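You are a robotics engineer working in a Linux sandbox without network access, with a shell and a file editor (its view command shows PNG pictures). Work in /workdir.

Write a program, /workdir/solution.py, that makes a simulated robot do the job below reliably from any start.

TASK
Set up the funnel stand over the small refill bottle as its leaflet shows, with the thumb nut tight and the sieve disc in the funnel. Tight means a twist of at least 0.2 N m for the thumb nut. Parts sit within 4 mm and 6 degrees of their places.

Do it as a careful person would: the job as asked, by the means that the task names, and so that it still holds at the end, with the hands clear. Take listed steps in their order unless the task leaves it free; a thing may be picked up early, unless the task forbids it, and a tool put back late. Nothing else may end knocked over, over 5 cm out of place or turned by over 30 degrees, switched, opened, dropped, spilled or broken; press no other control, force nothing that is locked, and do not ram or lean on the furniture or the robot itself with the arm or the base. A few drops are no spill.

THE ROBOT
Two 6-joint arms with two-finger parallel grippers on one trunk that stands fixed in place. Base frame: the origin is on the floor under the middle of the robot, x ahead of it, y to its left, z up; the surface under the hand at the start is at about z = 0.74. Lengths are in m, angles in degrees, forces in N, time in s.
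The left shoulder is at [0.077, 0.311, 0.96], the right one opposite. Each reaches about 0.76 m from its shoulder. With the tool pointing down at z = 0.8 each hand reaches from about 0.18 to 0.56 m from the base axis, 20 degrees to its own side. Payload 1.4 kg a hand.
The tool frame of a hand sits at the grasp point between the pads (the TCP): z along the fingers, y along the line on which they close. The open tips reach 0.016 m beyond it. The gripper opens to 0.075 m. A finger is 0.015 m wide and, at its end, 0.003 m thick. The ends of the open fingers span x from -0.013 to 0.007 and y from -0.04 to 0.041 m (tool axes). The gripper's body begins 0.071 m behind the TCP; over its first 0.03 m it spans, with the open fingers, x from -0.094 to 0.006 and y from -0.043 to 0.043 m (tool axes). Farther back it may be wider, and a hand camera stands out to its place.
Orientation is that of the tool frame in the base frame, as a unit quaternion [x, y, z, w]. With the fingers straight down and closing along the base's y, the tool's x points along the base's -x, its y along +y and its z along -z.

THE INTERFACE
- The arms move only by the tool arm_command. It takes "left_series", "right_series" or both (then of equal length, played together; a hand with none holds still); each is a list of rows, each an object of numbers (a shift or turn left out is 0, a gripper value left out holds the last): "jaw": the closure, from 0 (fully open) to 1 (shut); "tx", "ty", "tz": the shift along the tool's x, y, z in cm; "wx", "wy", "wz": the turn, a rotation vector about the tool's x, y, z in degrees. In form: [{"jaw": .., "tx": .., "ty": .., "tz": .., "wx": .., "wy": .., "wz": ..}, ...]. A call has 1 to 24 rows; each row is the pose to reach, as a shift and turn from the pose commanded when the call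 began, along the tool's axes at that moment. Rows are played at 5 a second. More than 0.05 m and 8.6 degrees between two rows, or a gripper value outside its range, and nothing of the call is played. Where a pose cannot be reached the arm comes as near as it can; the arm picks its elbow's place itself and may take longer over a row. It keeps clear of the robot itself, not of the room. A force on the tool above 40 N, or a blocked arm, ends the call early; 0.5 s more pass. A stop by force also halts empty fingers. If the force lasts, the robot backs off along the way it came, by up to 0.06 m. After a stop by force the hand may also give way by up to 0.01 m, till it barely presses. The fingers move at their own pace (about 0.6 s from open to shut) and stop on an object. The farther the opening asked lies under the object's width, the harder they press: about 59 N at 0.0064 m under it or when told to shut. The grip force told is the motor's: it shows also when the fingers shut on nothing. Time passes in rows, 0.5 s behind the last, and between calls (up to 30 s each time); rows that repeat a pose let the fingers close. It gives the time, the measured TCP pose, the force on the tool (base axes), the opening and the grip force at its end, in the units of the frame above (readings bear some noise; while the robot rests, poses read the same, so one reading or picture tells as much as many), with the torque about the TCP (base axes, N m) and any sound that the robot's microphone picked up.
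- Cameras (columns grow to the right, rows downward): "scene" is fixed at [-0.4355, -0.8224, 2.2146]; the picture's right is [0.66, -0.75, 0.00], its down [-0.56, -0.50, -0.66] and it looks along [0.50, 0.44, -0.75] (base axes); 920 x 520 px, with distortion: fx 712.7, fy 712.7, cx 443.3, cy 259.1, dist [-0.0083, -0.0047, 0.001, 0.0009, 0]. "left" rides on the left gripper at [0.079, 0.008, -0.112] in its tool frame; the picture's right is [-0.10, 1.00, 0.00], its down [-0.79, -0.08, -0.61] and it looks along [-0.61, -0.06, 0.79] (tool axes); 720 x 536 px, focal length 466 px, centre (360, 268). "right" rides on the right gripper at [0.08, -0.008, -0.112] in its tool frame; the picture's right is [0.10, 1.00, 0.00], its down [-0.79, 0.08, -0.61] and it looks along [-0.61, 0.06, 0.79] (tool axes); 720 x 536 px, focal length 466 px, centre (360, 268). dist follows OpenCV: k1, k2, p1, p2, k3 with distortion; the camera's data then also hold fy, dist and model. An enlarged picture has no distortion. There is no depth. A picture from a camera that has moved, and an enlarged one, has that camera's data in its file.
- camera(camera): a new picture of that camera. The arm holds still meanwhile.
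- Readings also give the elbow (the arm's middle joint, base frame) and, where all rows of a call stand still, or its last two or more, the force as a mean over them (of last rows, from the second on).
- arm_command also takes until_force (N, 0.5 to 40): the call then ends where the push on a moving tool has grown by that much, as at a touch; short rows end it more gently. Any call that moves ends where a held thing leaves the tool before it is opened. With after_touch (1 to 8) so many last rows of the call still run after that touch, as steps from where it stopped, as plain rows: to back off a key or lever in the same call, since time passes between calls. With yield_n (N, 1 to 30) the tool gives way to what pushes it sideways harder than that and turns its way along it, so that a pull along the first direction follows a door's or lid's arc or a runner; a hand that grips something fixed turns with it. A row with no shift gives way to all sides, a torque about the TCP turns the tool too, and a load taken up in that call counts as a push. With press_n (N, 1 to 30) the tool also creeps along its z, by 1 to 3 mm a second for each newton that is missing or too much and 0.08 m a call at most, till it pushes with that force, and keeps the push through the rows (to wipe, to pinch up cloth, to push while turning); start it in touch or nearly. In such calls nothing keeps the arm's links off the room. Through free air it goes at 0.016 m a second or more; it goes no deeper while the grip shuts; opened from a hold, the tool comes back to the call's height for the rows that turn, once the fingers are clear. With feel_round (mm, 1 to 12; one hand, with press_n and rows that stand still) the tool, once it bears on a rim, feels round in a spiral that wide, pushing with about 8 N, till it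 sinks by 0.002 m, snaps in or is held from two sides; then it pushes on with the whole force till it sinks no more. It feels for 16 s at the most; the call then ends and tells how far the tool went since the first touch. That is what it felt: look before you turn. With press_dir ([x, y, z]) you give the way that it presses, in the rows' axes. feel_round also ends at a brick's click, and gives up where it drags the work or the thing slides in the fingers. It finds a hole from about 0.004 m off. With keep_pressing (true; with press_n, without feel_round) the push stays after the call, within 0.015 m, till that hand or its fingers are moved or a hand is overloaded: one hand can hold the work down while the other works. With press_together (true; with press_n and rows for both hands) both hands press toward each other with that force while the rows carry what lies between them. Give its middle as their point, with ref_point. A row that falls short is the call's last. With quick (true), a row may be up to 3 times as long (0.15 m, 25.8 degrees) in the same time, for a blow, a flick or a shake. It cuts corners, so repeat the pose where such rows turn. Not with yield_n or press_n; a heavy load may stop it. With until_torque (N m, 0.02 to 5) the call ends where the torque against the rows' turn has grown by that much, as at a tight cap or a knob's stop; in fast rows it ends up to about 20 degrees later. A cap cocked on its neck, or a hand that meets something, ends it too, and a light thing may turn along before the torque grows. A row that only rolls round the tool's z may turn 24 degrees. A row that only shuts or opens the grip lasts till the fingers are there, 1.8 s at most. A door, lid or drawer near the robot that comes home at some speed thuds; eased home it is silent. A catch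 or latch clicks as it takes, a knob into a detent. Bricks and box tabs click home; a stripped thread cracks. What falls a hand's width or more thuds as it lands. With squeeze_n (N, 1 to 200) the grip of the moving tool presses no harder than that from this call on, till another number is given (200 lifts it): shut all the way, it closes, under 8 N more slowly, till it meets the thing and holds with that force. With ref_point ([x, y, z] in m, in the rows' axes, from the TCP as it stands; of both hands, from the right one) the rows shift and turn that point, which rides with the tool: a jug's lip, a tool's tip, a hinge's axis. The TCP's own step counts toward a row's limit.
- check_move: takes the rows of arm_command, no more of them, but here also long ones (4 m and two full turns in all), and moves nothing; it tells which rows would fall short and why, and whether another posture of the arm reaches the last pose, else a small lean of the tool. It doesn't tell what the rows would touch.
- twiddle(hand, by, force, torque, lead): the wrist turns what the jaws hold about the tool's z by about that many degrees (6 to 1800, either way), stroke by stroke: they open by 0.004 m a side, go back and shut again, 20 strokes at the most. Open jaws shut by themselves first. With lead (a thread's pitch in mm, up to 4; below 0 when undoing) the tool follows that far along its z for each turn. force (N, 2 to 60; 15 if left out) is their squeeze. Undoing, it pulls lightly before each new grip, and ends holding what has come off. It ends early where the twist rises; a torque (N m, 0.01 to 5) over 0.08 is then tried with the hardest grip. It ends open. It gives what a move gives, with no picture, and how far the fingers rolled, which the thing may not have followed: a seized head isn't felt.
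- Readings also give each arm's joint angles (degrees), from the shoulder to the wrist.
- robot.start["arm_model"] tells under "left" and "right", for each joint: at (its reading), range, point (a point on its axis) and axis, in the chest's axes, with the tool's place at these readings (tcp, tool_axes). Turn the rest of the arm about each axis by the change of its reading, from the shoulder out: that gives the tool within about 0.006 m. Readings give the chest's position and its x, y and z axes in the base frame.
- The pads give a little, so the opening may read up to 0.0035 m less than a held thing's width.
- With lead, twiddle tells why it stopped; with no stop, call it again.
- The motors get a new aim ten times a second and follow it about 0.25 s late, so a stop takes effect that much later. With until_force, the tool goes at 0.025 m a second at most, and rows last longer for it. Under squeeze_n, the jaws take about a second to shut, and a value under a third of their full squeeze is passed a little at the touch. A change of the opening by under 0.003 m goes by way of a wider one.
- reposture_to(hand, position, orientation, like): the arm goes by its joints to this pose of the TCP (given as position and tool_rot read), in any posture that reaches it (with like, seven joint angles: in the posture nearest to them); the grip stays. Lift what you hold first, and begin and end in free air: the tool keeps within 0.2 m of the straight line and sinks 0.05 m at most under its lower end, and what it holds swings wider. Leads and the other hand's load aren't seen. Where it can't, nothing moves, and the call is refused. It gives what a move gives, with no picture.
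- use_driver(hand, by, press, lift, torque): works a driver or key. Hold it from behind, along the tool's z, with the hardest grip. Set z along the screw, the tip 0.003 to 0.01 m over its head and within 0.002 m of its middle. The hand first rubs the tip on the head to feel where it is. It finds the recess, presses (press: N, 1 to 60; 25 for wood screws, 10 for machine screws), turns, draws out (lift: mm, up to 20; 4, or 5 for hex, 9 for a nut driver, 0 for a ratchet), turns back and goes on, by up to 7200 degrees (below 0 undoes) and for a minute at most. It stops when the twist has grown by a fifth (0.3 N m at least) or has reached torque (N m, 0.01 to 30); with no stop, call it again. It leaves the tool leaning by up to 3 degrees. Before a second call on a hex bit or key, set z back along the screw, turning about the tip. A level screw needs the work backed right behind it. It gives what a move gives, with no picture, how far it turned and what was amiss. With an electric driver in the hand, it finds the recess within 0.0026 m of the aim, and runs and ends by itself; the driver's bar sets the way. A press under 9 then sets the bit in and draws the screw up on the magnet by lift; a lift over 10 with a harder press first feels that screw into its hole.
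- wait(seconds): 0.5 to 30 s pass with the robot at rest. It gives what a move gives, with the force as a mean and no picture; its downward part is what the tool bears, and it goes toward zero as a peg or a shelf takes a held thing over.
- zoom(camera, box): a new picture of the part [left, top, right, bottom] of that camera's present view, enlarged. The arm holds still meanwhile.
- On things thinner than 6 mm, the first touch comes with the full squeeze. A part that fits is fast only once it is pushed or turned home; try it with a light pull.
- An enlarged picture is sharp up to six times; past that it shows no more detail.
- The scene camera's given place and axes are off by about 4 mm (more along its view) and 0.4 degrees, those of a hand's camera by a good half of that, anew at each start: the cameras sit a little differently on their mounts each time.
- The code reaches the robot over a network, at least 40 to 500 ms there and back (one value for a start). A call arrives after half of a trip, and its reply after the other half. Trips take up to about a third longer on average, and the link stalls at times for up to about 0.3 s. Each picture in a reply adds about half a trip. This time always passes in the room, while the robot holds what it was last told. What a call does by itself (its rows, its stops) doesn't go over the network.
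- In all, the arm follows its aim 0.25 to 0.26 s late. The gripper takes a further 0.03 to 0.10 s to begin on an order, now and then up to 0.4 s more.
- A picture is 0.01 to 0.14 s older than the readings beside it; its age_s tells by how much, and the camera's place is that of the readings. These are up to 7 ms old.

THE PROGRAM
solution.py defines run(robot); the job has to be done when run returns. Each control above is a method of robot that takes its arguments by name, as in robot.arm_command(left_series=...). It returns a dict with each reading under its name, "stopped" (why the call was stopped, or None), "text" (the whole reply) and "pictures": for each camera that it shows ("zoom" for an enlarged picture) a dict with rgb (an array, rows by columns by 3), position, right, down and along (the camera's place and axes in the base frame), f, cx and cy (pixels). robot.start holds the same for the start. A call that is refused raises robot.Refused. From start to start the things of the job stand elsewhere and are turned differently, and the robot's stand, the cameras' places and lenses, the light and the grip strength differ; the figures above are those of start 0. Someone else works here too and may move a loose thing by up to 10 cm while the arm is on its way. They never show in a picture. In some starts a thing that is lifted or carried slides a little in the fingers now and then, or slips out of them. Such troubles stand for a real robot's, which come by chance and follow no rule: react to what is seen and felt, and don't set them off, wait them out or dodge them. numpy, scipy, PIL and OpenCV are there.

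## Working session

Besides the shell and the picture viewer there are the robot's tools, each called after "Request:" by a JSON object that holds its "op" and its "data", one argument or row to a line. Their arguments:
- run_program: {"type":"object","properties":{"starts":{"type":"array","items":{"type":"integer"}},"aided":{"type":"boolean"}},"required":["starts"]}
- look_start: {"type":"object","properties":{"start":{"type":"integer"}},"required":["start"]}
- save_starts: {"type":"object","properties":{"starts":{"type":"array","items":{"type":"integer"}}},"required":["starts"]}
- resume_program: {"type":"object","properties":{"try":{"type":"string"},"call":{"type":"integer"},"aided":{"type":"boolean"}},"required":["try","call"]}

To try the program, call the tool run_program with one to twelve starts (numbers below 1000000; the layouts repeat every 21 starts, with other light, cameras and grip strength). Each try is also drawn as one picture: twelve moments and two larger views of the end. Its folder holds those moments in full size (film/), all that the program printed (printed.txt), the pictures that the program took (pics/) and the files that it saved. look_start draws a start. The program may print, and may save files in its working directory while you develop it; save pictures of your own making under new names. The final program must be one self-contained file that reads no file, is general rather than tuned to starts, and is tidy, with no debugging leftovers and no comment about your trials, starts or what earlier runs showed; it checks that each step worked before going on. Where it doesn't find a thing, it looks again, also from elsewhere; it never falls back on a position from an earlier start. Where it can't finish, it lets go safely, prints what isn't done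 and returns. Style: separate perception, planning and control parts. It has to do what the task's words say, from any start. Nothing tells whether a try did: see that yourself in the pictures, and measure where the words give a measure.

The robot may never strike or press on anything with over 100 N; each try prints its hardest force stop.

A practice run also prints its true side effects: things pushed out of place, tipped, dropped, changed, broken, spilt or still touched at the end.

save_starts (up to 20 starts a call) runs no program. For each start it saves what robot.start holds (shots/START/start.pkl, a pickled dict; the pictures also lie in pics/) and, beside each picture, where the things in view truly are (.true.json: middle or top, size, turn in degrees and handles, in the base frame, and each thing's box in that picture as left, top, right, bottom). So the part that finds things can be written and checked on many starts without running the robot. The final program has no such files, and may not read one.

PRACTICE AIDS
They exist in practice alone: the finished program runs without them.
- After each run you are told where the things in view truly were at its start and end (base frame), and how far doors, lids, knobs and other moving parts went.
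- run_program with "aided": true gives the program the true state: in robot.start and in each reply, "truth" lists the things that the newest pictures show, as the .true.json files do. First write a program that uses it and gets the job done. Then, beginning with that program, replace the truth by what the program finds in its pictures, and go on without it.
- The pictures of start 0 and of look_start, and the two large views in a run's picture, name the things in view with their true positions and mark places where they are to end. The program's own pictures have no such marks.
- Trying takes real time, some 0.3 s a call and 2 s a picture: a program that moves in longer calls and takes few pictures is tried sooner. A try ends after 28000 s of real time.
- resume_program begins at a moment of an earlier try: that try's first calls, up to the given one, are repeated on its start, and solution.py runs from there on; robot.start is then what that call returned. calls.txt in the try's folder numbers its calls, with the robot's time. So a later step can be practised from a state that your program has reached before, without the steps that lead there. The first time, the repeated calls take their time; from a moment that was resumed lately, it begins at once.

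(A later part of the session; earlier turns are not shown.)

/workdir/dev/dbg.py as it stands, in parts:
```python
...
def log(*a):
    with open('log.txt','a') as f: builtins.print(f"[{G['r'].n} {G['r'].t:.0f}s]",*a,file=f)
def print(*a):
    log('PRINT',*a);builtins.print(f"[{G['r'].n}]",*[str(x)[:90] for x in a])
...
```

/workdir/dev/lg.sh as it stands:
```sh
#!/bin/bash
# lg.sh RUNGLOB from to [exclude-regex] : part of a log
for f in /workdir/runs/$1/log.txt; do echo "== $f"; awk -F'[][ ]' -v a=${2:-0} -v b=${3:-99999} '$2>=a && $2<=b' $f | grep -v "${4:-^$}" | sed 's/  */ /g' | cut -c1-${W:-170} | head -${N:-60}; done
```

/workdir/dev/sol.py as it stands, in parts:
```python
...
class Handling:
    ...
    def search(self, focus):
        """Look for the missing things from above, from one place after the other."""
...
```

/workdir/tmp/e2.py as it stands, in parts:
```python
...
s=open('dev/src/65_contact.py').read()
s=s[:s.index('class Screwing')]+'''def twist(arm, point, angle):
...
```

View /workdir/tmp/a.png

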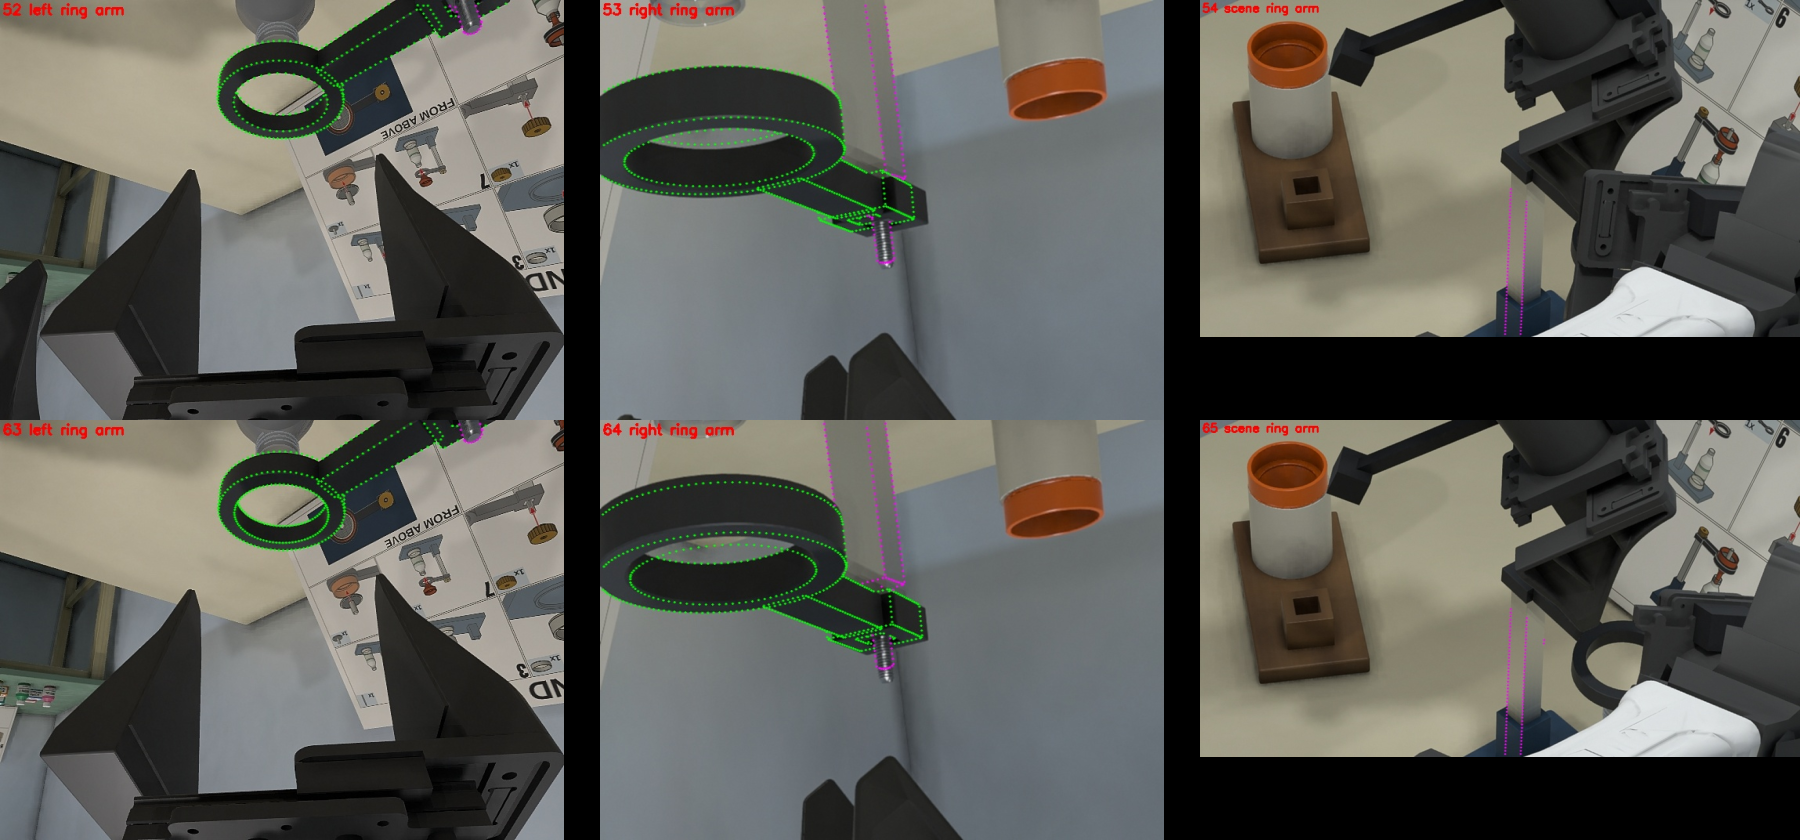

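```bash
cd /workdir; python3 - <<'E'
import glob,re
for part in ['ring arm']:
  for f in sorted(glob.glob('runs/03[6-9]*/log.txt')):
    L=open(f).read().split('\n');ins=False
    for i,l in enumerate(L):
        if 'insert True' in l: ins=True
        if 'MOVE' in l.split() or 'MOVE cpu' in l: ins=False
        if ins and ' gauge '+part in l:
            sc=[' '.join(x.split()[2:5]) for x in L[i-4:i] if re.search(r'(left|right|scene) \d\.\d\d/',x)]
            print(f[5:17],re.sub(' +',' ',l.split('gauge '+part)[1])[:48],'|',' | '.join(s[0]+s[s.index(' '):] for s in sc));ins=False
E
```

```text
036_start100  [-0. 0.5 0. -0.2 4.9 -0.5] sd 2.9 T:[0.52, 0.10 | l 0.87/0.07 0.70/0.81 | r 0.64/0.33 0.44/0.90 | s 0.77/0.47 0.63/0.94
036_start102  [ 0.5 0.3 0.4 0.2 4.7 -0.1] sd 1.5 T:[0.47, -0. | r 0.87/0.38 0.75/0.78 | l 0.69/0.41 0.68/0.76 | s 0.87/0.53 0.72/0.73
036_start103  [ 0.7 0.7 1.7 0.2 4.6 -0.3] sd 1.6 T:[0.47, -0. | r 0.84/0.31 0.77/0.75 | l 0.73/0.29 0.67/0.90 | s 0.00/0.00 0.71/0.16
036_start104  [-0.2 -0.3 1.1 0.4 4.5 0.3] sd 1.5 T:[0.47, -0. | l 0.67/0.16 0.75/0.98 | r 0.86/0.38 0.68/0.71 | s 0.73/0.28 0.73/0.89
036_start105  [ 0.5 0.8 1.2 0.3 4.4 -0.2] sd 1.5 T:[0.52, -0. | r 0.83/0.38 0.78/0.77 | l 0.73/0.40 0.65/0.76 | s 0.81/0.51 0.75/0.92
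036_start106  [ 0.2 0.1 3.1 0.4 4.6 -0.2] sd 1.4 T:[0.47, 0.0 | r 0.64/0.20 0.71/0.89 | l 0.62/0.31 0.68/0.84 | s 0.81/0.48 0.74/0.96
036_start107  [-0. -0.4 3.8 0.4 4.7 -0.3] sd 1.5 T:[0.52, -0. | r 0.57/0.20 0.74/0.85 | l 0.63/0.32 0.67/0.86 | s 0.80/0.26 0.74/0.67
036_start108  [ 0.3 0.3 2.9 0.6 4.4 -0.3] sd 1.7 T:[0.57, -0. | r 0.82/0.48 0.76/0.92 | l 0.75/0.27 0.66/0.96 | s 0.00/0.00 0.88/0.10
036_start109  [ 0.6 0.6 2.4 0.3 4.6 -0.3] sd 1.5 T:[0.51, -0. | r 0.77/0.40 0.76/0.72 | l 0.71/0.36 0.66/0.75 | s 0.75/0.46 0.73/0.97
036_start110  [ 0.2 -0.2 1.3 0.3 4.6 -0. ] sd 1.5 T:[0.52, -0 | r 0.71/0.29 0.69/0.79 | l 0.60/0.29 0.67/0.96 | s 0.84/0.30 0.71/0.78
036_start111  [-0.3 0.4 0.1 0.6 4.9 -0.3] sd 1.5 T:[0.57, -0. | r 0.66/0.31 0.76/0.98 | l 0.66/0.31 0.72/0.88 | s 0.66/0.40 0.75/0.28
037_start101  [ 1.1 0.8 2.5 0. 4.7 -0. ] sd 1.5 T:[0.47, -0.0 | r 0.86/0.36 0.70/0.76 | l 0.71/0.28 0.71/0.86 | s 0.74/0.48 0.81/0.37
037_start112  [ 0.3 0.1 0.2 0.6 4.8 -0.2] sd 1.6 T:[0.47, -0. | r 0.80/0.36 0.70/0.81 | l 0.65/0.32 0.64/0.85 | s 0.94/0.18 0.70/0.37
037_start113  [ 0.3 0.2 0.9 0.2 4.7 -0.3] sd 2.1 T:[0.47, -0. | r 0.86/0.43 0.79/0.73 | l 0.66/0.29 0.32/0.90 | s 0.84/0.22 0.61/0.63
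037_start114  [ 0.1 -0.1 0.6 0.4 4.4 -0.3] sd 2.0 T:[0.47, -0 | r 0.77/0.12 0.76/0.93 | l 0.62/0.34 0.67/0.97 | s 0.00/0.00 0.00/0.00
037_start115  [-0.3 -0.7 1.2 -0.1 4.5 -0.1] sd 1.5 T:[0.47, 0 | l 0.82/0.38 0.67/0.71 | r 0.61/0.24 0.67/0.69 | s 0.78/0.43 0.33/0.95
037_start116  [-0.5 -0.4 0.6 0.7 4. -0.2] sd 2.2 T:[0.47, -0. | l 0.67/0.11 0.66/0.93 | r 0.65/0.35 0.46/0.92 | s 0.84/0.58 0.83/0.32
037_start117  [0.1 0.5 2. 0.1 4.3 0. ] sd 1.7 T:[0.52, -0.099 | r 0.67/0.10 0.68/0.97 | l 0.73/0.33 0.70/0.95 | s 0.63/0.29 0.74/0.59
037_start118  [ 0.6 0.6 1.4 0.3 4.4 -0.3] sd 1.6 T:[0.51, -0. | r 0.82/0.36 0.79/0.70 | l 0.62/0.44 0.67/0.87 | s 0.89/0.54 0.78/0.84
037_start119  [-0.7 0.1 0.7 0.8 4.2 0.1] sd 1.9 T:[0.47, 0.00 | l 0.67/0.12 0.83/0.98 | r 0.77/0.41 0.65/0.72 | s 0.00/0.00 0.73/0.61
037_start121  [-0.5 0.2 0.6 0.4 4.1 0.1] sd 1.6 T:[0.52, 0.10 | l 0.56/0.15 0.65/0.96 | r 0.74/0.42 0.68/0.71 | s 0.74/0.52 0.83/0.20
037_start123  [ 0.5 0.3 1.6 0.3 4.6 -0.3] sd 1.6 T:[0.47, -0. | r 0.76/0.36 0.75/0.80 | l 0.60/0.29 0.65/0.86 | s 0.87/0.30 0.70/0.41
038_start124  [ 0.2 0.4 0.3 0.2 4.4 -0.2] sd 1.6 T:[0.47, -0. | r 0.84/0.34 0.74/0.73 | l 0.71/0.32 0.67/0.89 | s 0.85/0.50 0.82/0.30
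038_start125  [-0.5 0.1 0.6 0.3 4.3 0. ] sd 1.8 T:[0.47, -0.0 | l 0.68/0.13 0.70/0.98 | r 0.77/0.40 0.64/0.71 | s 0.34/0.03 0.79/0.70
038_start126  [ 0.2 0.3 0.4 0.2 4.5 -0.1] sd 1.5 T:[0.52, -0. | r 0.82/0.39 0.77/0.77 | l 0.73/0.41 0.61/0.76 | s 0.82/0.53 0.75/0.91
038_start127  [-0.2 -0.5 2.9 0.2 4.4 0.1] sd 1.4 T:[0.47, 0.0 | r 0.69/0.22 0.75/0.82 | l 0.66/0.42 0.68/0.73 | s 0.59/0.37 0.72/0.83
038_start128  [-0.2 0.2 7.7 0.2 4.5 -0.2] sd 1.5 T:[0.52, -0. | r 0.59/0.18 0.75/0.84 | l 0.79/0.38 0.72/0.76 | s 0.76/0.31 0.69/0.91
038_start128  [ 0.5 -0.2 3. 0.3 4.6 -0.2] sd 1.4 T:[0.52, -0. | r 0.64/0.26 0.77/0.81 | l 0.80/0.37 0.71/0.76 | s 0.75/0.37 0.70/0.93
038_start129  [ 0.4 0. 0.4 0.6 4.1 -0.2] sd 1.6 T:[0.57, -0.1 | r 0.66/0.11 0.66/0.96 | l 0.75/0.36 0.69/0.94 | s 0.82/0.32 0.71/0.69
038_start130  [ 0.6 0.5 1.3 -0.1 4.6 -0.3] sd 1.6 T:[0.51, -0 | r 0.76/0.39 0.78/0.71 | l 0.68/0.43 0.66/0.88 | s 0.81/0.51 0.71/0.85
038_start131  [-0.3 0.4 1.9 0.5 5.2 -0.1] sd 1.5 T:[0.52, -0. | r 0.74/0.24 0.75/0.80 | l 0.70/0.40 0.69/0.75 | s 0.72/0.59 0.80/0.89
038_start132  [ 0.4 0.1 0.4 1.5 4.6 -0.3] sd 1.6 T:[0.57, -0. | r 0.69/0.36 0.77/0.99 | l 0.67/0.31 0.66/0.86 | s 0.00/0.00 0.00/0.00
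038_start133  [ 1.2 0.8 2. 0.2 4.7 -0.3] sd 1.5 T:[0.47, -0.0 | r 0.86/0.39 0.72/0.75 | l 0.58/0.32 0.59/0.84 | s 0.78/0.44 0.70/0.97
038_start134  [ 0.4 0.2 0.9 0.2 4.9 -0. ] sd 1.9 T:[0.47, -0. | r 0.82/0.40 0.76/0.73 | l 0.69/0.31 0.31/0.92 | s 0.79/0.40 0.66/0.93
038_start141  [ 0.9 0.8 3.2 0.4 4.7 -0.2] sd 1.5 T:[0.52, -0. | r 0.68/0.28 0.72/0.98 | l 0.70/0.28 0.72/0.90 | s 0.77/0.43 0.79/0.64
039_start142  [0. 0. 0. 0. 0. 0.] sd inf T:[0.52, 0.101, 0.92 | l 0.88/0.06 0.75/0.80 | r 0.66/0.30 0.43/0.92 | s 0.43/0.30 0.00/0.00
039_start142  [0. 0. 0. 0. 0. 0.] sd inf T:[0.52, 0.101, 0.92 | l 0.93/0.04 0.74/0.78 | r 0.68/0.26 0.44/0.92 | s 0.44/0.30 0.00/0.00
039_start142  [0. 0. 0. 0. 0. 0.] sd inf T:[0.52, 0.101, 0.92 | l 0.00/0.00 0.76/0.69 | r 0.72/0.36 0.38/0.95 | s 0.00/0.00 0.00/0.03
039_start142  [0. 0. 0. 0. 0. 0.] sd inf T:[0.52, 0.101, 0.92 | l 0.00/0.00 0.74/0.70 | r 0.71/0.38 0.39/0.96 | s 0.00/0.00 0.00/0.03
039_start142  [0. 0. 0. 0. 0. 0.] sd inf T:[0.52, 0.101, 0.92 | l 0.85/0.08 0.70/0.85 | r 0.63/0.33 0.28/0.89 | s 0.53/0.30 0.00/0.00
039_start142  [0. 0. 0. 0. 0. 0.] sd inf T:[0.52, 0.101, 0.92 | l 0.89/0.07 0.69/0.84 | r 0.66/0.28 0.40/0.93 | s 0.47/0.30 0.00/0.00
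039_start142  [0. 0. 0. 0. 0. 0.] sd inf T:[0.52, 0.101, 0.92 | l 0.00/0.00 0.75/0.70 | r 0.70/0.37 0.42/0.95 | s 0.00/0.02 0.00/0.05
039_start142  [-0.9 0.4 0.2 0.4 4.6 0. ] sd 2.6 T:[0.52, 0.10 | l 0.00/0.00 0.75/0.69 | r 0.72/0.36 0.53/0.95 | s 0.00/0.01 0.00/0.04
039_start143  [ 0.6 1.3 -0.6 0.2 4.3 -0.5] sd 1.1 T:[0.47, -0 | r 0.79/0.32 0.69/0.82 | l 0.73/0.42 0.67/0.75 | s 0.69/0.34 0.53/0.97
039_start144  [ 0.2 -0.2 2.2 0.8 4.7 -0.3] sd 1.5 T:[0.47, -0 | r 0.78/0.36 0.71/0.73 | l 0.61/0.30 0.70/0.87 | s 0.84/0.30 0.71/0.91
039_start145  [ 0.3 -0. 0.4 0.1 4.4 -0.2] sd 1.5 T:[0.47, -0. | r 0.84/0.38 0.78/0.80 | l 0.64/0.34 0.63/0.85 | s 0.83/0.50 0.86/0.22
039_start146  [-0.2 -0.1 0.9 -1.9 4.4 -0.1] sd 1.6 T:[0.47, - | l 0.62/0.13 0.75/0.98 | r 0.82/0.37 0.67/0.70 | s 0.88/0.19 0.81/0.47
039_start147  [ 0.3 -0.1 1.2 0.2 4.5 -0. ] sd 1.5 T:[0.52, -0 | r 0.62/0.28 0.71/0.81 | l 0.73/0.42 0.70/0.74 | s 0.91/0.28 0.71/0.73
039_start148  [ 0.3 0.1 1. 0.3 4.4 -0.3] sd 1.6 T:[0.47, 0.00 | r 0.55/0.23 0.71/0.89 | l 0.58/0.29 0.66/0.85 | s 0.39/0.38 0.35/0.85
039_start149  [ 0.3 0.2 1.3 0.2 4.5 -0.2] sd 1.4 T:[0.52, -0. | r 0.70/0.28 0.65/0.88 | l 0.76/0.42 0.67/0.77 | s 0.82/0.26 0.72/0.63
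039_start150  [ 3. -1.9 1.8 0.4 4.4 0.8] sd 1.6 T:[0.57, -0.1 | r 0.83/0.49 0.74/0.94 | l 0.73/0.26 0.51/0.96 | s 0.87/0.31 0.53/0.37
039_start151  [ 0.1 0.6 1.8 0.2 4.4 -0.1] sd 1.6 T:[0.51, -0. | r 0.82/0.38 0.77/0.69 | l 0.65/0.39 0.65/0.90 | s 0.87/0.58 0.79/0.74
039_start153  [ 0.3 0.4 0.1 0.4 4.5 -0.2] sd 1.4 T:[0.57, -0. | r 0.69/0.34 0.73/0.99 | l 0.68/0.30 0.63/0.88 | s 0.75/0.49 0.87/0.33
039_start154  [ 1.2 0.6 3.1 -0. 4.8 -0.3] sd 1.5 T:[0.47, -0. | r 0.76/0.36 0.78/0.77 | l 0.63/0.33 0.59/0.88 | s 0.72/0.45 0.74/0.64
```

```bash
cd /workdir; cat dev/src/30_vision.py | sed -n 60,206p; cat dev/src/52_looks.py
```

```text
        self.tangents = unit(view.pixels(self.points + directions[shown] * 1e-4) - self.pixels)
        self.normals = self.tangents @ [[0, 1], [-1, 0]]
        local = (self.points - view.eye) @ view.frame[:3, :3]
        across = self.normals * view.focal / local[:, 2:]
        push = np.c_[across, -dot(across, local[:, :2]) / local[:, 2]] @ view.frame[:3, :3].T
        self.slopes = np.c_[push, np.cross(self.points - frame[:3, 3], push)]

    def edges_near(self, reach):
        """For each point and whole offset across the outline: place and strength of the next edge."""
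        steps = np.arange(-reach - 2, reach + 3)[:, None]
        lines = self.pixels[:, None] + steps * self.normals[:, None]
        strip = sum(sample(self.view.soft, lines + side * self.tangents[:, None]) for side in (-2, 0, 2))
        slope = (strip[:, 2:] - strip[:, :-2]) / 2
        steep, plain = norm(slope, axis=2), contrast(slope / strip[:, 1:-1])[:, 1:-1]
        before, here, after = steep[:, :-2], steep[:, 1:-1], steep[:, 2:]
        peak = (here >= before) & (here > after) & (plain > 0.006)
        peak &= here > 0.3 * cv2.dilate(here, np.ones((1, 7), np.uint8))
        offsets = np.arange(-reach, reach + 1)
        place = offsets + np.clip(0.5 * (before - after) / np.minimum(before - 2 * here + after, -1e-9), -0.5, 0.5)
        strength = peak * plain ** 2 / (plain ** 2 + 0.018 ** 2)
        best = (strength[:, None] / (1 + (offsets[:, None] - offsets) ** 2 / 6)).argmax(2)
        return np.take_along_axis(place, best, 1), np.take_along_axis(strength, best, 1)

    def best_shift(self, reach):
        """The shift in pixels that lays the outline on most edges."""
        coarse = max(1, reach // 12)
        low = np.maximum(self.pixels.min(0) - reach - 4 * coarse, 0).astype(int)
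        high = (self.pixels.max(0) + reach + 4 * coarse).astype(int)
        patch = cv2.GaussianBlur(np.log(self.view.soft[low[1]:high[1], low[0]:high[0]]), (0, 0), 0.5 * coarse)
        patch = patch[::coarse, ::coarse]
        steps = np.arange(-(reach // coarse), reach // coarse + 1)
        shifts = np.stack(np.meshgrid(steps, steps), -1).reshape(-1, 2)
        places = (self.pixels - low)[:, None] / coarse + shifts
        dx, dy = (sample(cv2.Sobel(patch, cv2.CV_32F, i, 1 - i, scale=1 / 8), places) for i in (1, 0))
        nx, ny = self.normals.T.astype(np.float32)[:, :, None, None]
        across, lengthwise = contrast(dx * nx + dy * ny), contrast(dx * ny - dy * nx)
        support = self.weights @ (np.maximum(across - 1.5 * lengthwise, 0) / (across + 0.04))
        return shifts[support.argmax()] * coarse


def sample(image, places):
    return cv2.remap(image, places.astype(np.float32), None, cv2.INTER_LINEAR, borderMode=cv2.BORDER_REPLICATE)


def contrast(slope):
    """The size of a relative change of colour; hue counts more than brightness."""
    grey = slope.mean(-1, keepdims=True)
    return np.sqrt(grey[..., 0] ** 2 + 3 * ((slope - grey) ** 2).sum(-1))


@dataclass
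class Fit:
    frame: np.ndarray
    information: np.ndarray
    score: float = 0.0      # share of the outline in sight that lies on edges
    share: float = 0.0      # share of the outline that is in sight
    length: float = 0.0     # how many points of it are in sight

    @property
    def evidence(self):
        """How much the fit speaks for its pose; below 0, it speaks against it."""
        return self.length * (self.score - 0.45)


def slide(shape, frame, view, prior, screens, distance):
    """Shift a pose so that its outline falls on the best edges within a distance."""
    outline = Outline(shape, frame, view, screens, 10)
    if len(outline.weights) < 8:
        return frame
    shift = outline.best_shift(int(distance * view.scale(carry(frame, shape.middle))) + 2)
    weighted = outline.slopes.T * outline.weights / outline.weights.sum() * 10
    return nudged(frame, np.linalg.solve(weighted @ outline.slopes + prior, weighted @ outline.normals @ shift))


def refine(shape, frame, guess, view, prior, screens, span, tries):
    """One round of fitting, from many starts within span of frame at once."""
    outline = Outline(shape, frame, view, screens)
    slopes, weights = outline.slopes, outline.weights
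    if not len(weights):
        return Fit(frame, np.zeros((6, 6)))
    reach = int(np.clip(span * view.scale(outline.points.mean(0)), 3, 30)) + 2
    place, strength = outline.edges_near(reach)
    pull, rows = gap(guess, frame), np.arange(len(weights))
    spread = np.linalg.cholesky(inv(slopes.T @ slopes / len(rows) / (0.3 * reach) ** 2 + prior))
    changes = np.random.default_rng(0).normal(size=(tries, 6)) @ spread.T
    changes[0] = 0
    products = (slopes[:, :, None] * slopes[:, None]).reshape(-1, 36)
    for tolerance in (4, 3, 2.5, 2, 1.5, 1.2, 1.2):
        moved = changes @ slopes.T
        column = np.clip(np.round(moved).astype(int) + reach, 0, 2 * reach)
        found, firm = place[rows, column], weights * strength[rows, column]
        counts = firm / (1 + ((found - moved) / tolerance) ** 2) ** 2 / 4
        information = (counts @ products).reshape(-1, 6, 6)
        changes = np.linalg.solve(information + prior, ((counts * found) @ slopes + prior @ pull)[..., None])[..., 0]
    scores = dot(firm, np.exp(-0.5 * (found - changes @ slopes.T) ** 2)) / weights.sum()
    best = (scores - 0.004 * dot((changes - pull) @ prior, changes - pull)).argmax()
    return Fit(nudged(frame, changes[best]), information[best], scores[best], outline.share, weights.sum())


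def fit(shape, guess, view, prior, screens=(), search=0.0, spans=(0.008, 0.004)):
    """The pose near guess at which a shape's edges lie best on those of a view."""
    frame = slide(shape, guess, view, prior, screens, search) if search else guess
    for span in spans:
        frame = refine(shape, frame, guess, view, prior, screens, span, 100).frame
    return refine(shape, frame, guess, view, prior, screens, 0.001, 1)


def trust(part, view, found):
    """What a fit tells, allowing for flaws of the shape; distance along the line of sight is least sure."""
    sight = carry(found.frame, part.shape.middle) - view.eye
    across = unit(np.cross(view.frame[:3, 1], sight))
    axes = np.c_[across, np.cross(unit(sight), across), unit(sight)]
    flaw = 0.25 * MM / part.girth
    information = loosened(found.information, belief([0.2, 0.2, flaw * norm(sight) / MM], flaw / DEG, axes))
    if not part.order:
        axis = np.r_[0, 0, 0, found.frame[:3, 2]]
        information = loosened(information, 1e12 * (np.eye(6) - np.outer(axis, axis)) + np.eye(6))
    return information


def astray(view, frame):
    """How well a view's own place is known, as it matters to a thing at this pose."""
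    return belief(8 * norm(frame[:3, 3] - view.eye) * (2 if view.camera == "scene" else 1), 0.5)


def discord(part, guess, prior, sightings):
    """How badly a guess agrees with sightings, which are pairs of pose and information."""
    misses = [(gap(part.nearest(frame, guess), guess), information) for frame, information in sightings]
    return sum(miss @ loosened(information, prior) @ miss for miss, information in misses) / max(1, len(misses))


def fused(part, guess, prior, sightings):
    """The pose that agrees best with a guess and sightings, and its information. A guess far off counts less."""
    total = prior / (1 + (discord(part, guess, prior, sightings) / 20) ** 2) + sum(weight for _, weight in sightings)
    pull = sum((weight @ gap(part.nearest(frame, guess), guess) for frame, weight in sightings), np.zeros(6))
    return nudged(guess, np.linalg.solve(total, pull)), total


def agreeing(part, guess, prior, sightings):
    """The sightings without those that contradict the rest; a fit may have caught on the wrong edges."""
    def cost(chosen):
        frame = fused(part, guess, prior, chosen)[0]
        misses = [(gap(part.nearest(seen, frame), frame), weight) for seen, weight in [*chosen, (guess, prior)]]
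        return sum(miss @ weight @ miss for miss, weight in misses) + 25 * (len(sightings) - len(chosen))

    choices = (itertools.combinations(sightings, count) for count in range(len(sightings) + 1))
    return min(itertools.chain(*choices), key=cost)


# ======================================================================================
# Planning: places to look from
# ======================================================================================

LOOKING_TURNS = np.array([tool_turn(yaw * DEG, lean * DEG) @ turn(roll * DEG * X) for yaw in range(-180, 180, 20)
                          for lean in range(-40, 61, 20) for roll in (-25, 0, 25)])


def vantages(space, targets, distances):
    """Reachable tool poses that have one of the targets in the clear part of the picture, and their strain."""
    lens = space.rig.lens(space.side)
    offsets = lens[:3, 3] + np.multiply.outer(distances, lens[:3, :3] @ unit(Z - 0.29 * Y))
    places = np.reshape(targets, (-1, 1, 1, 3)) - np.einsum("rij,dj->dri", LOOKING_TURNS, offsets)
    tools = pose(places, LOOKING_TURNS).reshape(-1, 4, 4)
    tools = tools[tools[:, 0, 3] > 0.16]
    strain = space.strain(tools)
    return tools[strain < 2], strain[strain < 2]


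def coverage(lenses, points):
    """How well each of many hand cameras would show each point: 0 to 1."""
    x, y, z = np.moveaxis(carry(inv(lenses), points), -1, 0)
    sight = lenses[:, None, :3, 3] - points
    distance = norm(sight, axis=-1)
    inside = (abs(x) < 0.68 * z) & (y > -0.5 * z) & (y < -0.06 * z)
    inside &= points[:, 2] + sight[..., 2] * (points[:, 0] - 0.21) / np.maximum(-sight[..., 0], 1e-3) > PLATFORM[3] * MM
    return inside * np.minimum(1, sight[..., 2] / distance / 0.7) * np.minimum(1, 0.5 / distance)


def in_sight(eyes, target, obstacles, spare=0.05):
    """Whether the lines from the eyes to the target are free, but for the last stretch."""
    lengths = norm(eyes - target, axis=-1)[:, None, None]
    points = target + unit(eyes - target)[:, None] * (spare + (lengths - spare) * np.linspace(0, 1, 24)[:, None])
    return np.min([obstacle.distance(points) for obstacle in obstacles], 0).min(-1) > 0.008


def searching_looks(spaces, focus, count, rng):
    """Hands and tool poses that between them show the whole table, and first what is around the focus, if any."""
    sides, postures, tools, strains, shown = [], [], [], [], []
    for space in spaces:
        targets = [[x, y * SIDES[space.side], TABLE] for x in (0.3, 0.5) for y in (0, 0.2, 0.42)]
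        poses, strain = vantages(space, targets + ([] if focus is None else [[*focus[:2], TABLE]]), [0.36, 0.46])
        sides += [space.side] * len(poses)
        postures.extend(space.rig.joints(space.side, poses))
        shown.extend(coverage(poses @ space.rig.lens(space.side), WORK_AREA))
        tools.extend(poses)
        strains.extend(strain)
    sides, postures, shown, costs = np.array(sides), np.array(postures), np.array(shown), 10 * np.array(strains)
    costs += rng.uniform(0, 10, len(costs))
    wanted = np.ones(len(WORK_AREA))
    if focus is not None:
        wanted = 0.3 + 4 * np.exp(-(norm(WORK_AREA[:, :2] - focus[:2], axis=1) / 0.2) ** 2)
    looks = []
    for _ in range(min(count, len(tools))):
        best = (shown @ wanted - costs).argmax()
        looks.append((str(sides[best]), tools[best]))
        wanted = wanted * (1 - 0.95 * shown[best]) ** 2
        costs = costs + 100 * (sides == sides[best]) * (effort(postures, postures[best]) < 0.15)
    return looks


def circling_looks(space, point, count):
    """Tool poses that look down on a point with the joints in ways that are as unlike as can be."""
    tools, strain = vantages(space, [point], [0.28, 0.36, 0.44])
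    tools = tools[(coverage(tools @ space.rig.lens(space.side), point[None])[:, 0] > 0.85) & (strain < 1)]
    postures, looks = space.rig.joints(space.side, tools), []
    novelty = 9 - effort(postures, RESTING_JOINTS[space.side])
    for _ in range(min(count, len(tools))):
        looks.append(tools[novelty.argmax()])
        novelty = np.minimum(novelty, norm((postures - postures[novelty.argmax()]) * [2, 1, 1, 1, 1, 0.6], axis=1))
    return looks


def watching_looks(space, tool, point, partner, blockers):
    """Tool poses, the best first, that see a point across the line of sight of the partner hand, and keep off it."""
    rig, side = space.rig, space.side
    room = Space(rig, side, space.obstacles + [Obstacle([drum(130, -60, 150)], pose(partner[:3, 3]))])
    tools, strain = vantages(room, [point], [0.3, 0.38, 0.46, 0.54, 0.62])
    sights = (tools @ rig.lens(side))[:, :3, 3] - point
    across = np.sin(angle_between(sights, (partner @ rig.lens(other(side)))[:3, 3] - point))
    costs = strain + 4 * (1 - across) + 4 * (unit(sights)[:, 2] - 0.45) ** 2 + norm(sights, axis=1)
    costs += 0.5 * effort(rig.joints(side, tools), rig.joints(side, tool))
    free = in_sight(sights + point, point, blockers + [Obstacle(HAND_BULK, partner)])
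    return tools[free][costs[free].argsort()]
```

```bash
cd /workdir; W=190 N=80 dev/lg.sh 039_start143 48 150; W=220 N=40 dev/lg.sh 039_start147 440 470
```

```text
== /workdir/runs/039_start143/log.txt
[48 136s] base ['left'] 1 0.75/1.00 [467. -54. 740.]
[51 145s] base ['left'] 1 0.73/0.95 [467. -54. 740.]
[51 145s] find leaflet 17 [640. -54. 742.] 61 T:[0.739, -0.05, 0.873] y-90.0 t0
[51 145s] find holder 17 [554. 156. 742.] 0 T:[0.556, 0.16, 0.78] y-114.0 t0
[51 145s] find post 17 [534. 111. 756.] 0 T:[0.536, 0.114, 0.849] y-114.0 t0
[51 145s] find bottle 17 [ 476. -240. 741.] 0 T:[0.48, -0.235, 0.802] y-115.0 t0
[51 145s] find funnel 17 [390. 264. 740.] 0 T:[0.39, 0.265, 0.779] y145.0 t0
[51 145s] find ring arm 17 [414. 286. 741.] 0 T:[0.393, 0.234, 0.746] y-111.0 t0
[51 145s] find thumb nut 17 [371. -57. 740.] 0 T:[0.374, -0.054, 0.747] y-124.0 t0
[51 145s] find drip cup 17 [ 562. -395. 740.] 0 T:[0.568, -0.39, 0.749] y96.0 t0
[51 145s] find sieve disc 17 [ 292. -337. 740.] 0 T:[0.297, -0.334, 0.755] y57.0 t0
[53 184s] MOVE cpu 50
[53 184s] TAKE drip cup right 0 lean 23 cost 0.0 -> base
[56 191s] examine drip cup 0.69/1.00 0.69/1.00 0.78/1.00 ('at', [564.0, -393.0, 741.0], 'tilt', 0, 'd', [2.5, 1.7, 0.6, -0.1, -0.0, -0.0]) T:[0.568, -0.39, 0.749] y96.0 t0 d1
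[58 192s] examine drip cup 0.66/1.00 0.65/1.00 0.75/1.00 ('at', [564.0, -394.0, 741.0], 'tilt', 0, 'd', [-0.8, -0.7, -0.1, 0.0, -0.0, 0.0]) T:[0.568, -0.39, 0.749] y96.0 t0 d2
[65 200s] grip w 56.7 miss [0.7 0.6 0.5] shift [-0.7 -0.1 -1.8 0.2 -0.2 -0.1]
[67 202s] load |61 [-0.5 -0.2 -1.6 0. -1.3 -0. ] w 56.7 d3
[74 216s] load |57 60 52 |57 60 52 |39 32 37 |40 46 41 |37 27 29 |39 36 34 |25 27 35 |38 39 27 [ 0.9 0.2 1.3 -0.1 0.4 0. ] w 56.6 d4
[74 216s] right 0.64/0.53 0.58/0.87 [ 0.1 1.4 -3.3 0.1 -0. 0. ] d5
[74 216s] left 0.75/0.66 0.59/0.68 [-2. -0.1 -1.6 -0.2 0. -0. ] d6
[74 216s] scene 0.55/0.67 0.57/0.54 [ 0.2 -2.1 -2. -0.1 -1.3 0. ] d7
[74 216s] gauge drip cup [-2.1 0.6 -1.5 -0.1 -0.2 -0. ] sd 0.4 T:[0.471, -0.087, 0.795] y171.0 t1
[79 224s] descended [ 0.1 0.6 -0.1 0.3 -0. -0. ] lead [ 1.3 1.3 1.1 0.2 -0.3 0.2]
[80 226s] carry 10 [ 0. -2. 3.9 -0.2 -0. 0. ] M 0.04 w 56.6 
[81 229s] carry 10 [ 0.1 -2.4 3.9 -0.3 -0.1 0. ] M 0.00 w 56.6 
[82 234s] carry 20 [ 0.3 -2.6 3.8 -0.5 -0. -0. ] M -0.02 w 56.6 
[83 238s] carry 20 [ 2.5 -2.3 3.8 -0.5 -0.3 0. ] M 0.08 w 56.6 
[84 243s] carry 20 [ 1.4 -1.6 4. -0.1 -0.2 0. ] M -0.01 w 56.6 
[85 248s] carry 20 [ 0.9 -1.9 4. -0.5 -0.1 0. ] M -0.01 w 56.6 
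[85 248s] insert False
[92 252s] load |57 59 50 |57 59 50 |43 36 34 |38 40 33 |36 28 30 |38 40 28 |25 30 37 |37 40 29 [-3.4 -1.6 -1.3 -0.2 -0.3 0.1] w 56.6 d8
[92 252s] right 0.63/0.53 0.58/0.89 [ 0.3 -0.7 -2.1 -0.2 0.6 0. ] d9
[92 252s] left 0.75/0.68 0.61/0.67 [-2.7 -0.1 -1.1 0.1 1.4 -0. ] d10
[92 252s] scene 0.57/0.67 0.55/0.52 [-0.7 -1.5 -1.1 -0.6 -1.2 0. ] d11
[92 252s] gauge drip cup [-1.5 -0.8 -0.7 -0.3 0.4 0. ] sd 0.4 T:[0.47, -0.083, 0.799] y171.0 t0
[97 259s] descended [ 0.5 0.2 -0.4 0. -0.1 -0. ] lead [ 0.5 -0.5 1. 0.1 -0.1 -0. ]
[98 262s] carry 10 [ 1.1 -1.7 4.8 -0.5 0. 0. ] M 0.06 w 56.6 
[99 266s] carry 20 [-1.4 -0.4 3.3 -0.2 0. -0. ] M -0.02 w 56.6 
[100 269s] carry 10 [-0.1 -1.5 3.1 -0.3 -0. -0. ] M 0.02 w 56.6 
[101 274s] carry 20 [-1.2 -0.4 2.8 -0.4 0.2 -0. ] M 0.04 w 56.6 
[102 278s] carry 20 [ 0.1 -1. 3.5 -0.1 -0.1 0. ] M 0.01 w 56.6 
[103 283s] carry 20 [-0.5 0.4 2.7 -0.1 0.1 -0. ] M -0.03 w 56.6 
[104 288s] carry 20 [ 0.4 -1.7 3.3 -0.3 -0.2 -0. ] M 0.03 w 56.6 
[104 288s] insert False
[111 292s] load |56 58 48 |56 58 48 |41 31 34 |37 60 33 |41 30 34 |38 39 29 |31 21 24 |38 36 27 [-1.5 0.4 -0.6 0.8 -0.4 -0.3] w 56.6 d12
[111 292s] right 0.63/0.53 0.56/0.88 [-0.2 0.1 -2.3 0.5 0.6 0. ] d13
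[111 292s] left 0.76/0.70 0.58/0.70 [-2.4 0.1 -2. 0.5 0.3 0. ] d14
[111 292s] scene 0.57/0.67 0.57/0.51 [-0.4 -1. -1.6 0.5 -1.7 -0. ] d15
[111 292s] gauge drip cup [-1.3 -0.3 -1.5 0.4 -0.2 -0. ] sd 0.4 T:[0.47, -0.085, 0.798] y172.0 t0
[116 299s] descended [-0.5 -2.2 0.7 -0.1 -0. -0. ] lead [-0.6 -0.5 1.1 0.1 0. -0. ]
[117 302s] carry 10 [-0.3 -0.3 2.4 -0.4 0.1 0. ] M -0.02 w 56.6 
[118 305s] carry 10 [-0.2 -0.7 2.5 -0.4 0.1 -0. ] M 0.01 w 56.6 
[119 309s] carry 20 [-0.2 -0.3 2.6 -0.4 0.2 -0. ] M 0.02 w 56.6 
[120 314s] carry 20 [-0.2 -0.7 2.5 -0.4 0.1 -0. ] M 0.00 w 56.6 
[121 319s] carry 20 [ 0.2 -0.5 2.8 -0.3 0. -0. ] M 0.02 w 56.6 
[122 323s] carry 20 [ 0.5 -0.1 3.4 -0.1 0.1 0. ] M 0.07 w 56.6 
[122 323s] insert False
[124 325s] PRINT Setback: the drip cup would not go into its place.
[124 325s] MOVE cpu 58
[130 338s] load |60 57 |60 57 |47 30 |35 22 |38 19 |36 38 |32 22 |34 29 [-1.7 0.5 -1.2 -0.3 -0.5 0.1] w 56.6 d16
[135 344s] descended [ 1.3 -1. 1.1 -0.4 0. -0. ] lead [ 0.8 -1.4 0.5 -0. 0.1 -0.1]
[136 346s] carry 10 [-0.1 -1.1 2.2 -0.4 -0.2 0. ] M 0.02 w 56.6 
[137 351s] carry 20 [-0.4 -0.6 2. -0.1 -0.2 -0. ] M 0.02 w 56.6 
[137 351s] insert True
[141 355s] examine drip cup 0.71/1.00 0.71/1.00 0.78/1.00 ('at', [371.0, -1.0, 742.0], 'tilt', 0, 'd', [0.9, -0.8, 2.1, 0.1, 0.2, -0.0]) T:[0.373, 0.003, 0.749] y-172.0 t0 d17
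[141 355s] MOVE cpu 60
[141 355s] TAKE drip cup right 0 lean 22 cost 0.0 -> base
[144 362s] examine drip cup 0.74/1.00 0.75/1.00 0.83/1.00 ('at', [371.0, -1.0, 742.0], 'tilt', 0, 'd', [0.1, -0.0, -0.3, -0.4, -0.5, 0.0]) T:[0.373, 0.003, 0.749] y-172.0 t0 d18
[146 364s] examine drip cup 0.66/1.00 0.65/1.00 0.85/1.00 ('at', [372.0, -2.0, 742.0], 'tilt', 0, 'd', [1.1, -1.4, -0.1, 0.2, 0.2, 0.0]) T:[0.373, 0.003, 0.749] y-172.0 t0 d19
[150 369s] grip w 56.2 miss [ 0.9 0.6 -0.4] shift [ 1.7 1.5 0.8 0.2 -0.1 -0.3]
== /workdir/runs/039_start147/log.txt
[441 898s] grip w 14.5 miss [ 0.1 0.3 -0.3] shift [ 0.2 -0.9 -0. -0.1 -0. -0.2]
[449 907s] twist 5.9 [ 7.3 -0.1 0.2 -0.2 0.5 7. ] M -0.35 T:[0.523, -0.098, 0.927] y-88.0 t0 T:[0.52, -0.04, 0.853] y-88.0 t0 T:[0.52, -0.04, 0.94] y-108.0 t0
[453 912s] PRINT Setback: the right arm did not get through (it fell short).
[453 912s] MOVE cpu 81
[453 912s] TAKE thumb nut right 0 lean 30 cost 0.1 -> post
[455 917s] examine thumb nut 0.84/1.00 0.87/1.00 0.46/1.00 ('at', [507.0, -42.0, 934.0], 'tilt', 0, 'd', [1.0, 1.5, 2.1, 0.1, -0.2, 0.0]) T:[0.52, -0.04, 0.94] y-109.0 t0 d61
[457 918s] examine thumb nut 0.84/1.00 0.85/1.00 0.47/1.00 ('at', [506.0, -42.0, 934.0], 'tilt', 0, 'd', [-0.9, -0.1, -0.0, -0.0, -0.0, -0.0]) T:[0.52, -0.04, 0.94] y-109.0 t0 d62
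[461 923s] grip w 25.3 miss [0.4 0.6 0.3] shift [ 0.5 -0.9 -1.7 -0.1 0.1 -0.1]
[462 923s] load |89 [ 0.3 0.2 -1.1 0. -0.5 -0. ] w 25.3 d63
[462 923s] screw 50 -50
[463 925s] TEXT ['stopped in row 3 (right hand): the torque grew by the amount asked; the commanded pose is now the measured one']
[463 925s] run_down True 4 axis [505.8 -42.5 934.8] hand [ 0.9 -0.1 0.3] grip [ 0.4 -0.2 -3. ] M -0.17 w 24.9 N 0.94 -109.0 A -88.0 0 P -88.0
[465 927s] tighten True 6 axis [505.8 -42.5 934.8] hand [ 0.5 0.5 -0.3] grip [ 0.4 -0.2 -3. ] M 0.58 w 25.0 N 0.94 -114.0 A -91.0 0 P -92.0
```

```bash
cd /workdir; cat dev/src/60_control.py dev/src/65_contact.py
```

```text
# ======================================================================================
# Control: moving an arm to true poses
# ======================================================================================

@dataclass
class Load:
    part: Part
    grip: Grip
    frame: np.ndarray       # the part's pose in the tool's frame
    origin: Berth           # where it was taken


class Arm:
    """One arm. Rows count from the last commanded pose, so that is tracked, as is its lead over the tool."""

    def __init__(self, robot, rig, side):
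        self.robot, self.rig, self.side = robot, rig, side
        self.note(robot.start)
        self.command, self.lead = self.reading, np.zeros(6)
        self.load, self.shut = None, False

    def note(self, reply):
        side = self.side
        self.reading = read_tool(reply, side)
        self.width, self.torque = reply[side + "_grip_width"], np.array(reply[side + "_wrist_torque"])

    @property
    def tool(self):
        return self.rig.true_tool(self.side, self.reading)

    @property
    def held(self):
        """The pose of the part in the hand."""
        return self.tool @ self.load.frame

    def commands_for(self, tools, push):
        """Commands for true poses, allowing for friction; push is a force for the held part's foot to exert."""
        joints = self.rig.joints(self.side, np.asarray(tools))
        moves = np.diff(joints, axis=0, prepend=joints_for(self.side, self.reading)[None]) / (0.15 * DEG)
        drags = list(itertools.accumulate(moves, lambda drag, move: np.clip(drag + move, -1, 1), initial=0))
        offsets = FRICTION * drags[1:]
        if push is not None:
            points, axes, reading = chain(self.side, joints)
            foot = (reading @ self.load.frame)[:, None, :3, 3]
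            offsets += dot(np.cross(axes, foot - points), np.reshape(push, (-1, 1, 3))) / STIFFNESS
        return [nudged(reading, self.lead) for reading in chain(self.side, joints + offsets)[2]]

    def rows(self, commands):
        steps = (gap(inv(self.command) @ command, pose()) for command in commands)
        return [dict(zip(("tx", "ty", "tz", "wx", "wy", "wz"), np.r_[step[:3] * 100, step[3:] / DEG].tolist()))
                for step in steps]

    def send(self, commands, width=None, **options):
        """Play up to 24 commanded poses. Returns why the arm stopped early, or None."""
        rows = self.rows(commands)
        if width is not None:
            rows[0]["jaw"], self.shut = float(np.clip(1 - width / OPEN, 0, 1)), width == 0
        try:
            reply = self.robot.arm_command(**{self.side + "_series": rows}, **options)
        except self.robot.Refused as refusal:
            raise Setback(f"the {self.side} arm refused a move ({refusal})")
        self.note(reply)
        stopped = reply["stopped"] or ("out of reach" if "out of reach" in reply["text"] else None)
        self.command = self.reading if stopped else commands[-1]
        slipped = "left the tool" in str(stopped)
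        if self.load and self.shut and (slipped or self.width < 0.4 * self.load.grip.width * MM):
            name, self.load = self.load.part.name, None
            raise Setback(f"the {name} is no longer in the fingers")
        return stopped

    def follow(self, tools, width=None, push=None, **options):
        """Go through true poses. Returns why the arm stopped early, or None."""
        commands, last = [], self.command
        for command in self.commands_for(tools, push):
            commands.extend(straight(last, command, 0.04, 8.4 * DEG))
            last = command
        for first in range(0, len(commands), 24):
            stopped = self.send(commands[first:first + 24], width, **options)
            if stopped:
                return stopped
        return None

    def miss(self, goal):
        """From the tool to a goal, measured at the foot of what it holds."""
        held = self.load.frame if self.load else pose()
        return gap(goal @ held, self.tool @ held)

    def learn(self, goal, gain=0.6):
        """Add to the command's lead what the tool, in free air, is off its goal."""
        limit = np.r_[[0.025] * 3, [3 * DEG] * 3]
        self.lead = np.clip(self.lead + gain * gap(goal, self.tool), -limit, limit)

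    def travel(self, tools, width=None):
        """Go through free air. An arm that is held up backs off along its way."""
        way = np.array([self.tool, *tools])
        stopped = self.follow(tools, width)
        miss = gap(tools[-1], self.tool)
        if stopped or norm(miss[:3]) > 0.025 or norm(miss[3:]) > 4 * DEG:
            if not stopped:
                reached = norm(way[:, :3, 3] - self.tool[:3, 3], axis=1).argmin()
                self.follow(way[max(reached - 3, 0):][::-1])
            self.command, self.lead = self.reading, np.zeros(6)
            raise Blocked(f"the {self.side} arm did not get through ({stopped or 'it fell short'})")
        self.learn(tools[-1])

    def line(self, goal, step=0.015):
        self.travel(straight(self.tool, goal, step))

    def settle(self, goal, within=1.2 * MM, tries=5):
        """Work against sag and friction until the tool is at its goal."""
        for _ in range(tries):
            if norm(self.miss(goal)[:3]) < within:
                break
            self.travel([goal])

    def carry(self, frames, **options):
        """Take the held part through poses. Returns why the arm stopped early, or None."""
        return self.follow(np.asarray(frames) @ inv(self.load.frame), **options)

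    def take(self, part, grip, origin):
        """Note that the fingers have shut on a part, which centres it between them."""
        frame = inv(self.tool) @ origin.frame
        self.load = Load(part, grip, shifted(frame, -Y * carry(frame, np.array(grip.point) * MM)[1]), origin)

    def grip(self, width, squeeze=200):
        return self.send([self.command] * 3, width, squeeze_n=squeeze)


# ======================================================================================
# Control: seating a held part. The arm is soft and feels no small forces, so contact shows by position.
# ======================================================================================

SNUG, TIGHT = 0.25, 0.5     # N m as read; the joints' friction is in it, so it is well over what is asked for
THREAD_START, PITCH = 7, 1  # mm: how far over its seat the nut meets the thread, and how far it sinks in a turn


def height_over(arm, frame):
    return gap(arm.held, frame)[2] / MM


def descend(arm, frame, heights):
    """Lower the held part to heights in mm over a pose, making up for sag on the way."""
    for height in heights:
        arm.line(shifted(frame, height * MM * Z) @ inv(arm.load.frame), 0.006)


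def sink(arm, frame, floor, slack):
    """Let the held part down to floor mm over a pose, in small circles that widen where it catches.

    Returns whether it got there, or to within slack mm of it.
    """
    catches = 0
    while catches < 5:
        height, rows = height_over(arm, frame), np.arange(1, 21 if catches else 11)
        heights = np.maximum(height - 1.5 * rows, max(floor - 1, height - (2 if catches else 15)))
        radii = (0.8 + min(1.2 * catches, 3.6) if catches else 0.6) * np.sqrt(np.sin(np.pi * rows / len(rows)).clip(0))
        offsets = np.c_[radii * np.cos(1.3 * rows), radii * np.sin(1.3 * rows), heights] * MM
        if arm.carry(shifted(frame, offsets), push=-1.0 * Z if catches else None):
            return False
        left = height_over(arm, frame) - floor
        catches = catches + 1 if height - floor - left < 1 else 0
        if left < 1 or (left < slack and catches > 1):
            return True
    return False


def enter_by_corner(arm, mouth, corner):
    """Start the sharp-edged post into a square hole: low corner first, over into the hole's corner, then upright."""
    descend(arm, tilted_in(mouth, corner, 10, 3, 0), [16, 12, 8, 5, 2])
    arm.carry([tilted_in(mouth, corner, 10, 3, height) for height in (0, -1, -2, -2, -2)],
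              push=np.outer([0.2, 0.4, 0.6, 0.8, 1], -Z))
    arm.carry([tilted_in(mouth, corner, 10, inset, -2) for inset in (2, 1, 0, 0, -0.3, 0, -0.3, 0)],
              push=np.outer([0, 0, 0, 0.25, 0.5, 0.8, 0.8, 0.8], corner) - Z)
    arm.carry([tilted_in(mouth, corner, tilt, 0, 0.4 * tilt - 6) for tilt in (9, 8, 7, 6, 5, 4, 3, 2, 1, 0, 0)],
              push=0.5 * corner - 1.2 * Z)


def twist(arm, point, angle):
    """Turn what the hand holds about an upright axis, a degree at a time, until it has followed by an angle."""
    start = arm.tool
    for step in np.arange(1, 16) * np.sign(angle) * DEG:
        arm.follow([pivoted(start, point, step * Z)] * 2)
        if gap(arm.tool, start)[5] / angle > 1 or abs(arm.torque[2]) > 2 * TIGHT:
            return


class Screwing:
    """Turns the held nut down its stud, in strokes between two angles about its seat.

    The hand's camera measures each new grip, since fingers that reach too low would drag the ring arm round.
    """

    def __init__(self, arm, place, seat, first, last):
        self.arm, self.place, self.axis, self.first, self.last = arm, place, seat, first, last
        self.grip, frame = arm.load.grip, arm.load.frame
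        self.hold = inv(shifted(frame, self.grip.depth * MM * Z - carry(frame, np.array(self.grip.point) * MM)))
        self.measure()

    @property
    def angle(self):
        return gap(self.arm.tool @ inv(self.hold), self.axis)[5]

    def measure(self):
        self.place.check_load(self.arm)
        self.axis = pose(self.arm.held[:3, 3], self.axis[:3, :3])
        self.taken = inv(self.axis @ spin(self.angle)) @ self.arm.tool

    def arc(self, end, step):
        """The nut's poses from the present angle to another."""
        return self.axis @ spin(np.linspace(self.angle, end, int(abs(end - self.angle) / step) + 2)[1:])

    def run_down(self):
        """A brisk stroke. Returns whether the nut has met resistance."""
        return bool(self.arm.follow(self.arc(self.last, 7 * DEG) @ self.taken, push=-1.0 * Z, until_torque=SNUG))

    def tighten(self):
        """A stroke in small steps, with the twist read after each. Returns whether the nut is tight."""
        for tool in self.arc(self.last, 5 * DEG) @ self.taken:
            self.arm.follow([tool] * 2, push=-1.0 * Z)
            if self.arm.torque[2] > TIGHT:
                return True
        return False

    def regrip(self):
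        """Let go of the nut, swing back and take it again; lower, if the fingers miss it."""
        arm = self.arm
        arm.follow([arm.tool])
        arm.load = None
        for _ in range(3):
            arm.grip(0.042)
            nuts = self.arc(self.first, 8 * DEG)
            arm.follow(nuts @ self.hold)
            arm.settle(nuts[-1] @ self.hold, 1.5 * MM, 3)
            arm.grip(0)
            if self.grip.fits(arm.width):
                arm.take(NUT, self.grip, Berth(nuts[-1]))
                return self.measure()
            self.axis = shifted(self.axis, -2 * MM * Z)
        raise Setback("the fingers keep missing the thumb nut")

    def drive(self):
        """Returns whether the nut came tight. That must show in two grips, since a finger might have met something."""
        proofs = 0
        for _ in range(int((THREAD_START / PITCH + 4) * 2 * np.pi / (self.first - self.last))):
            proofs = proofs + 1 if (proofs or self.run_down()) and self.tighten() else 0
            if proofs == 2:
                return True
            self.regrip()
        return False
```

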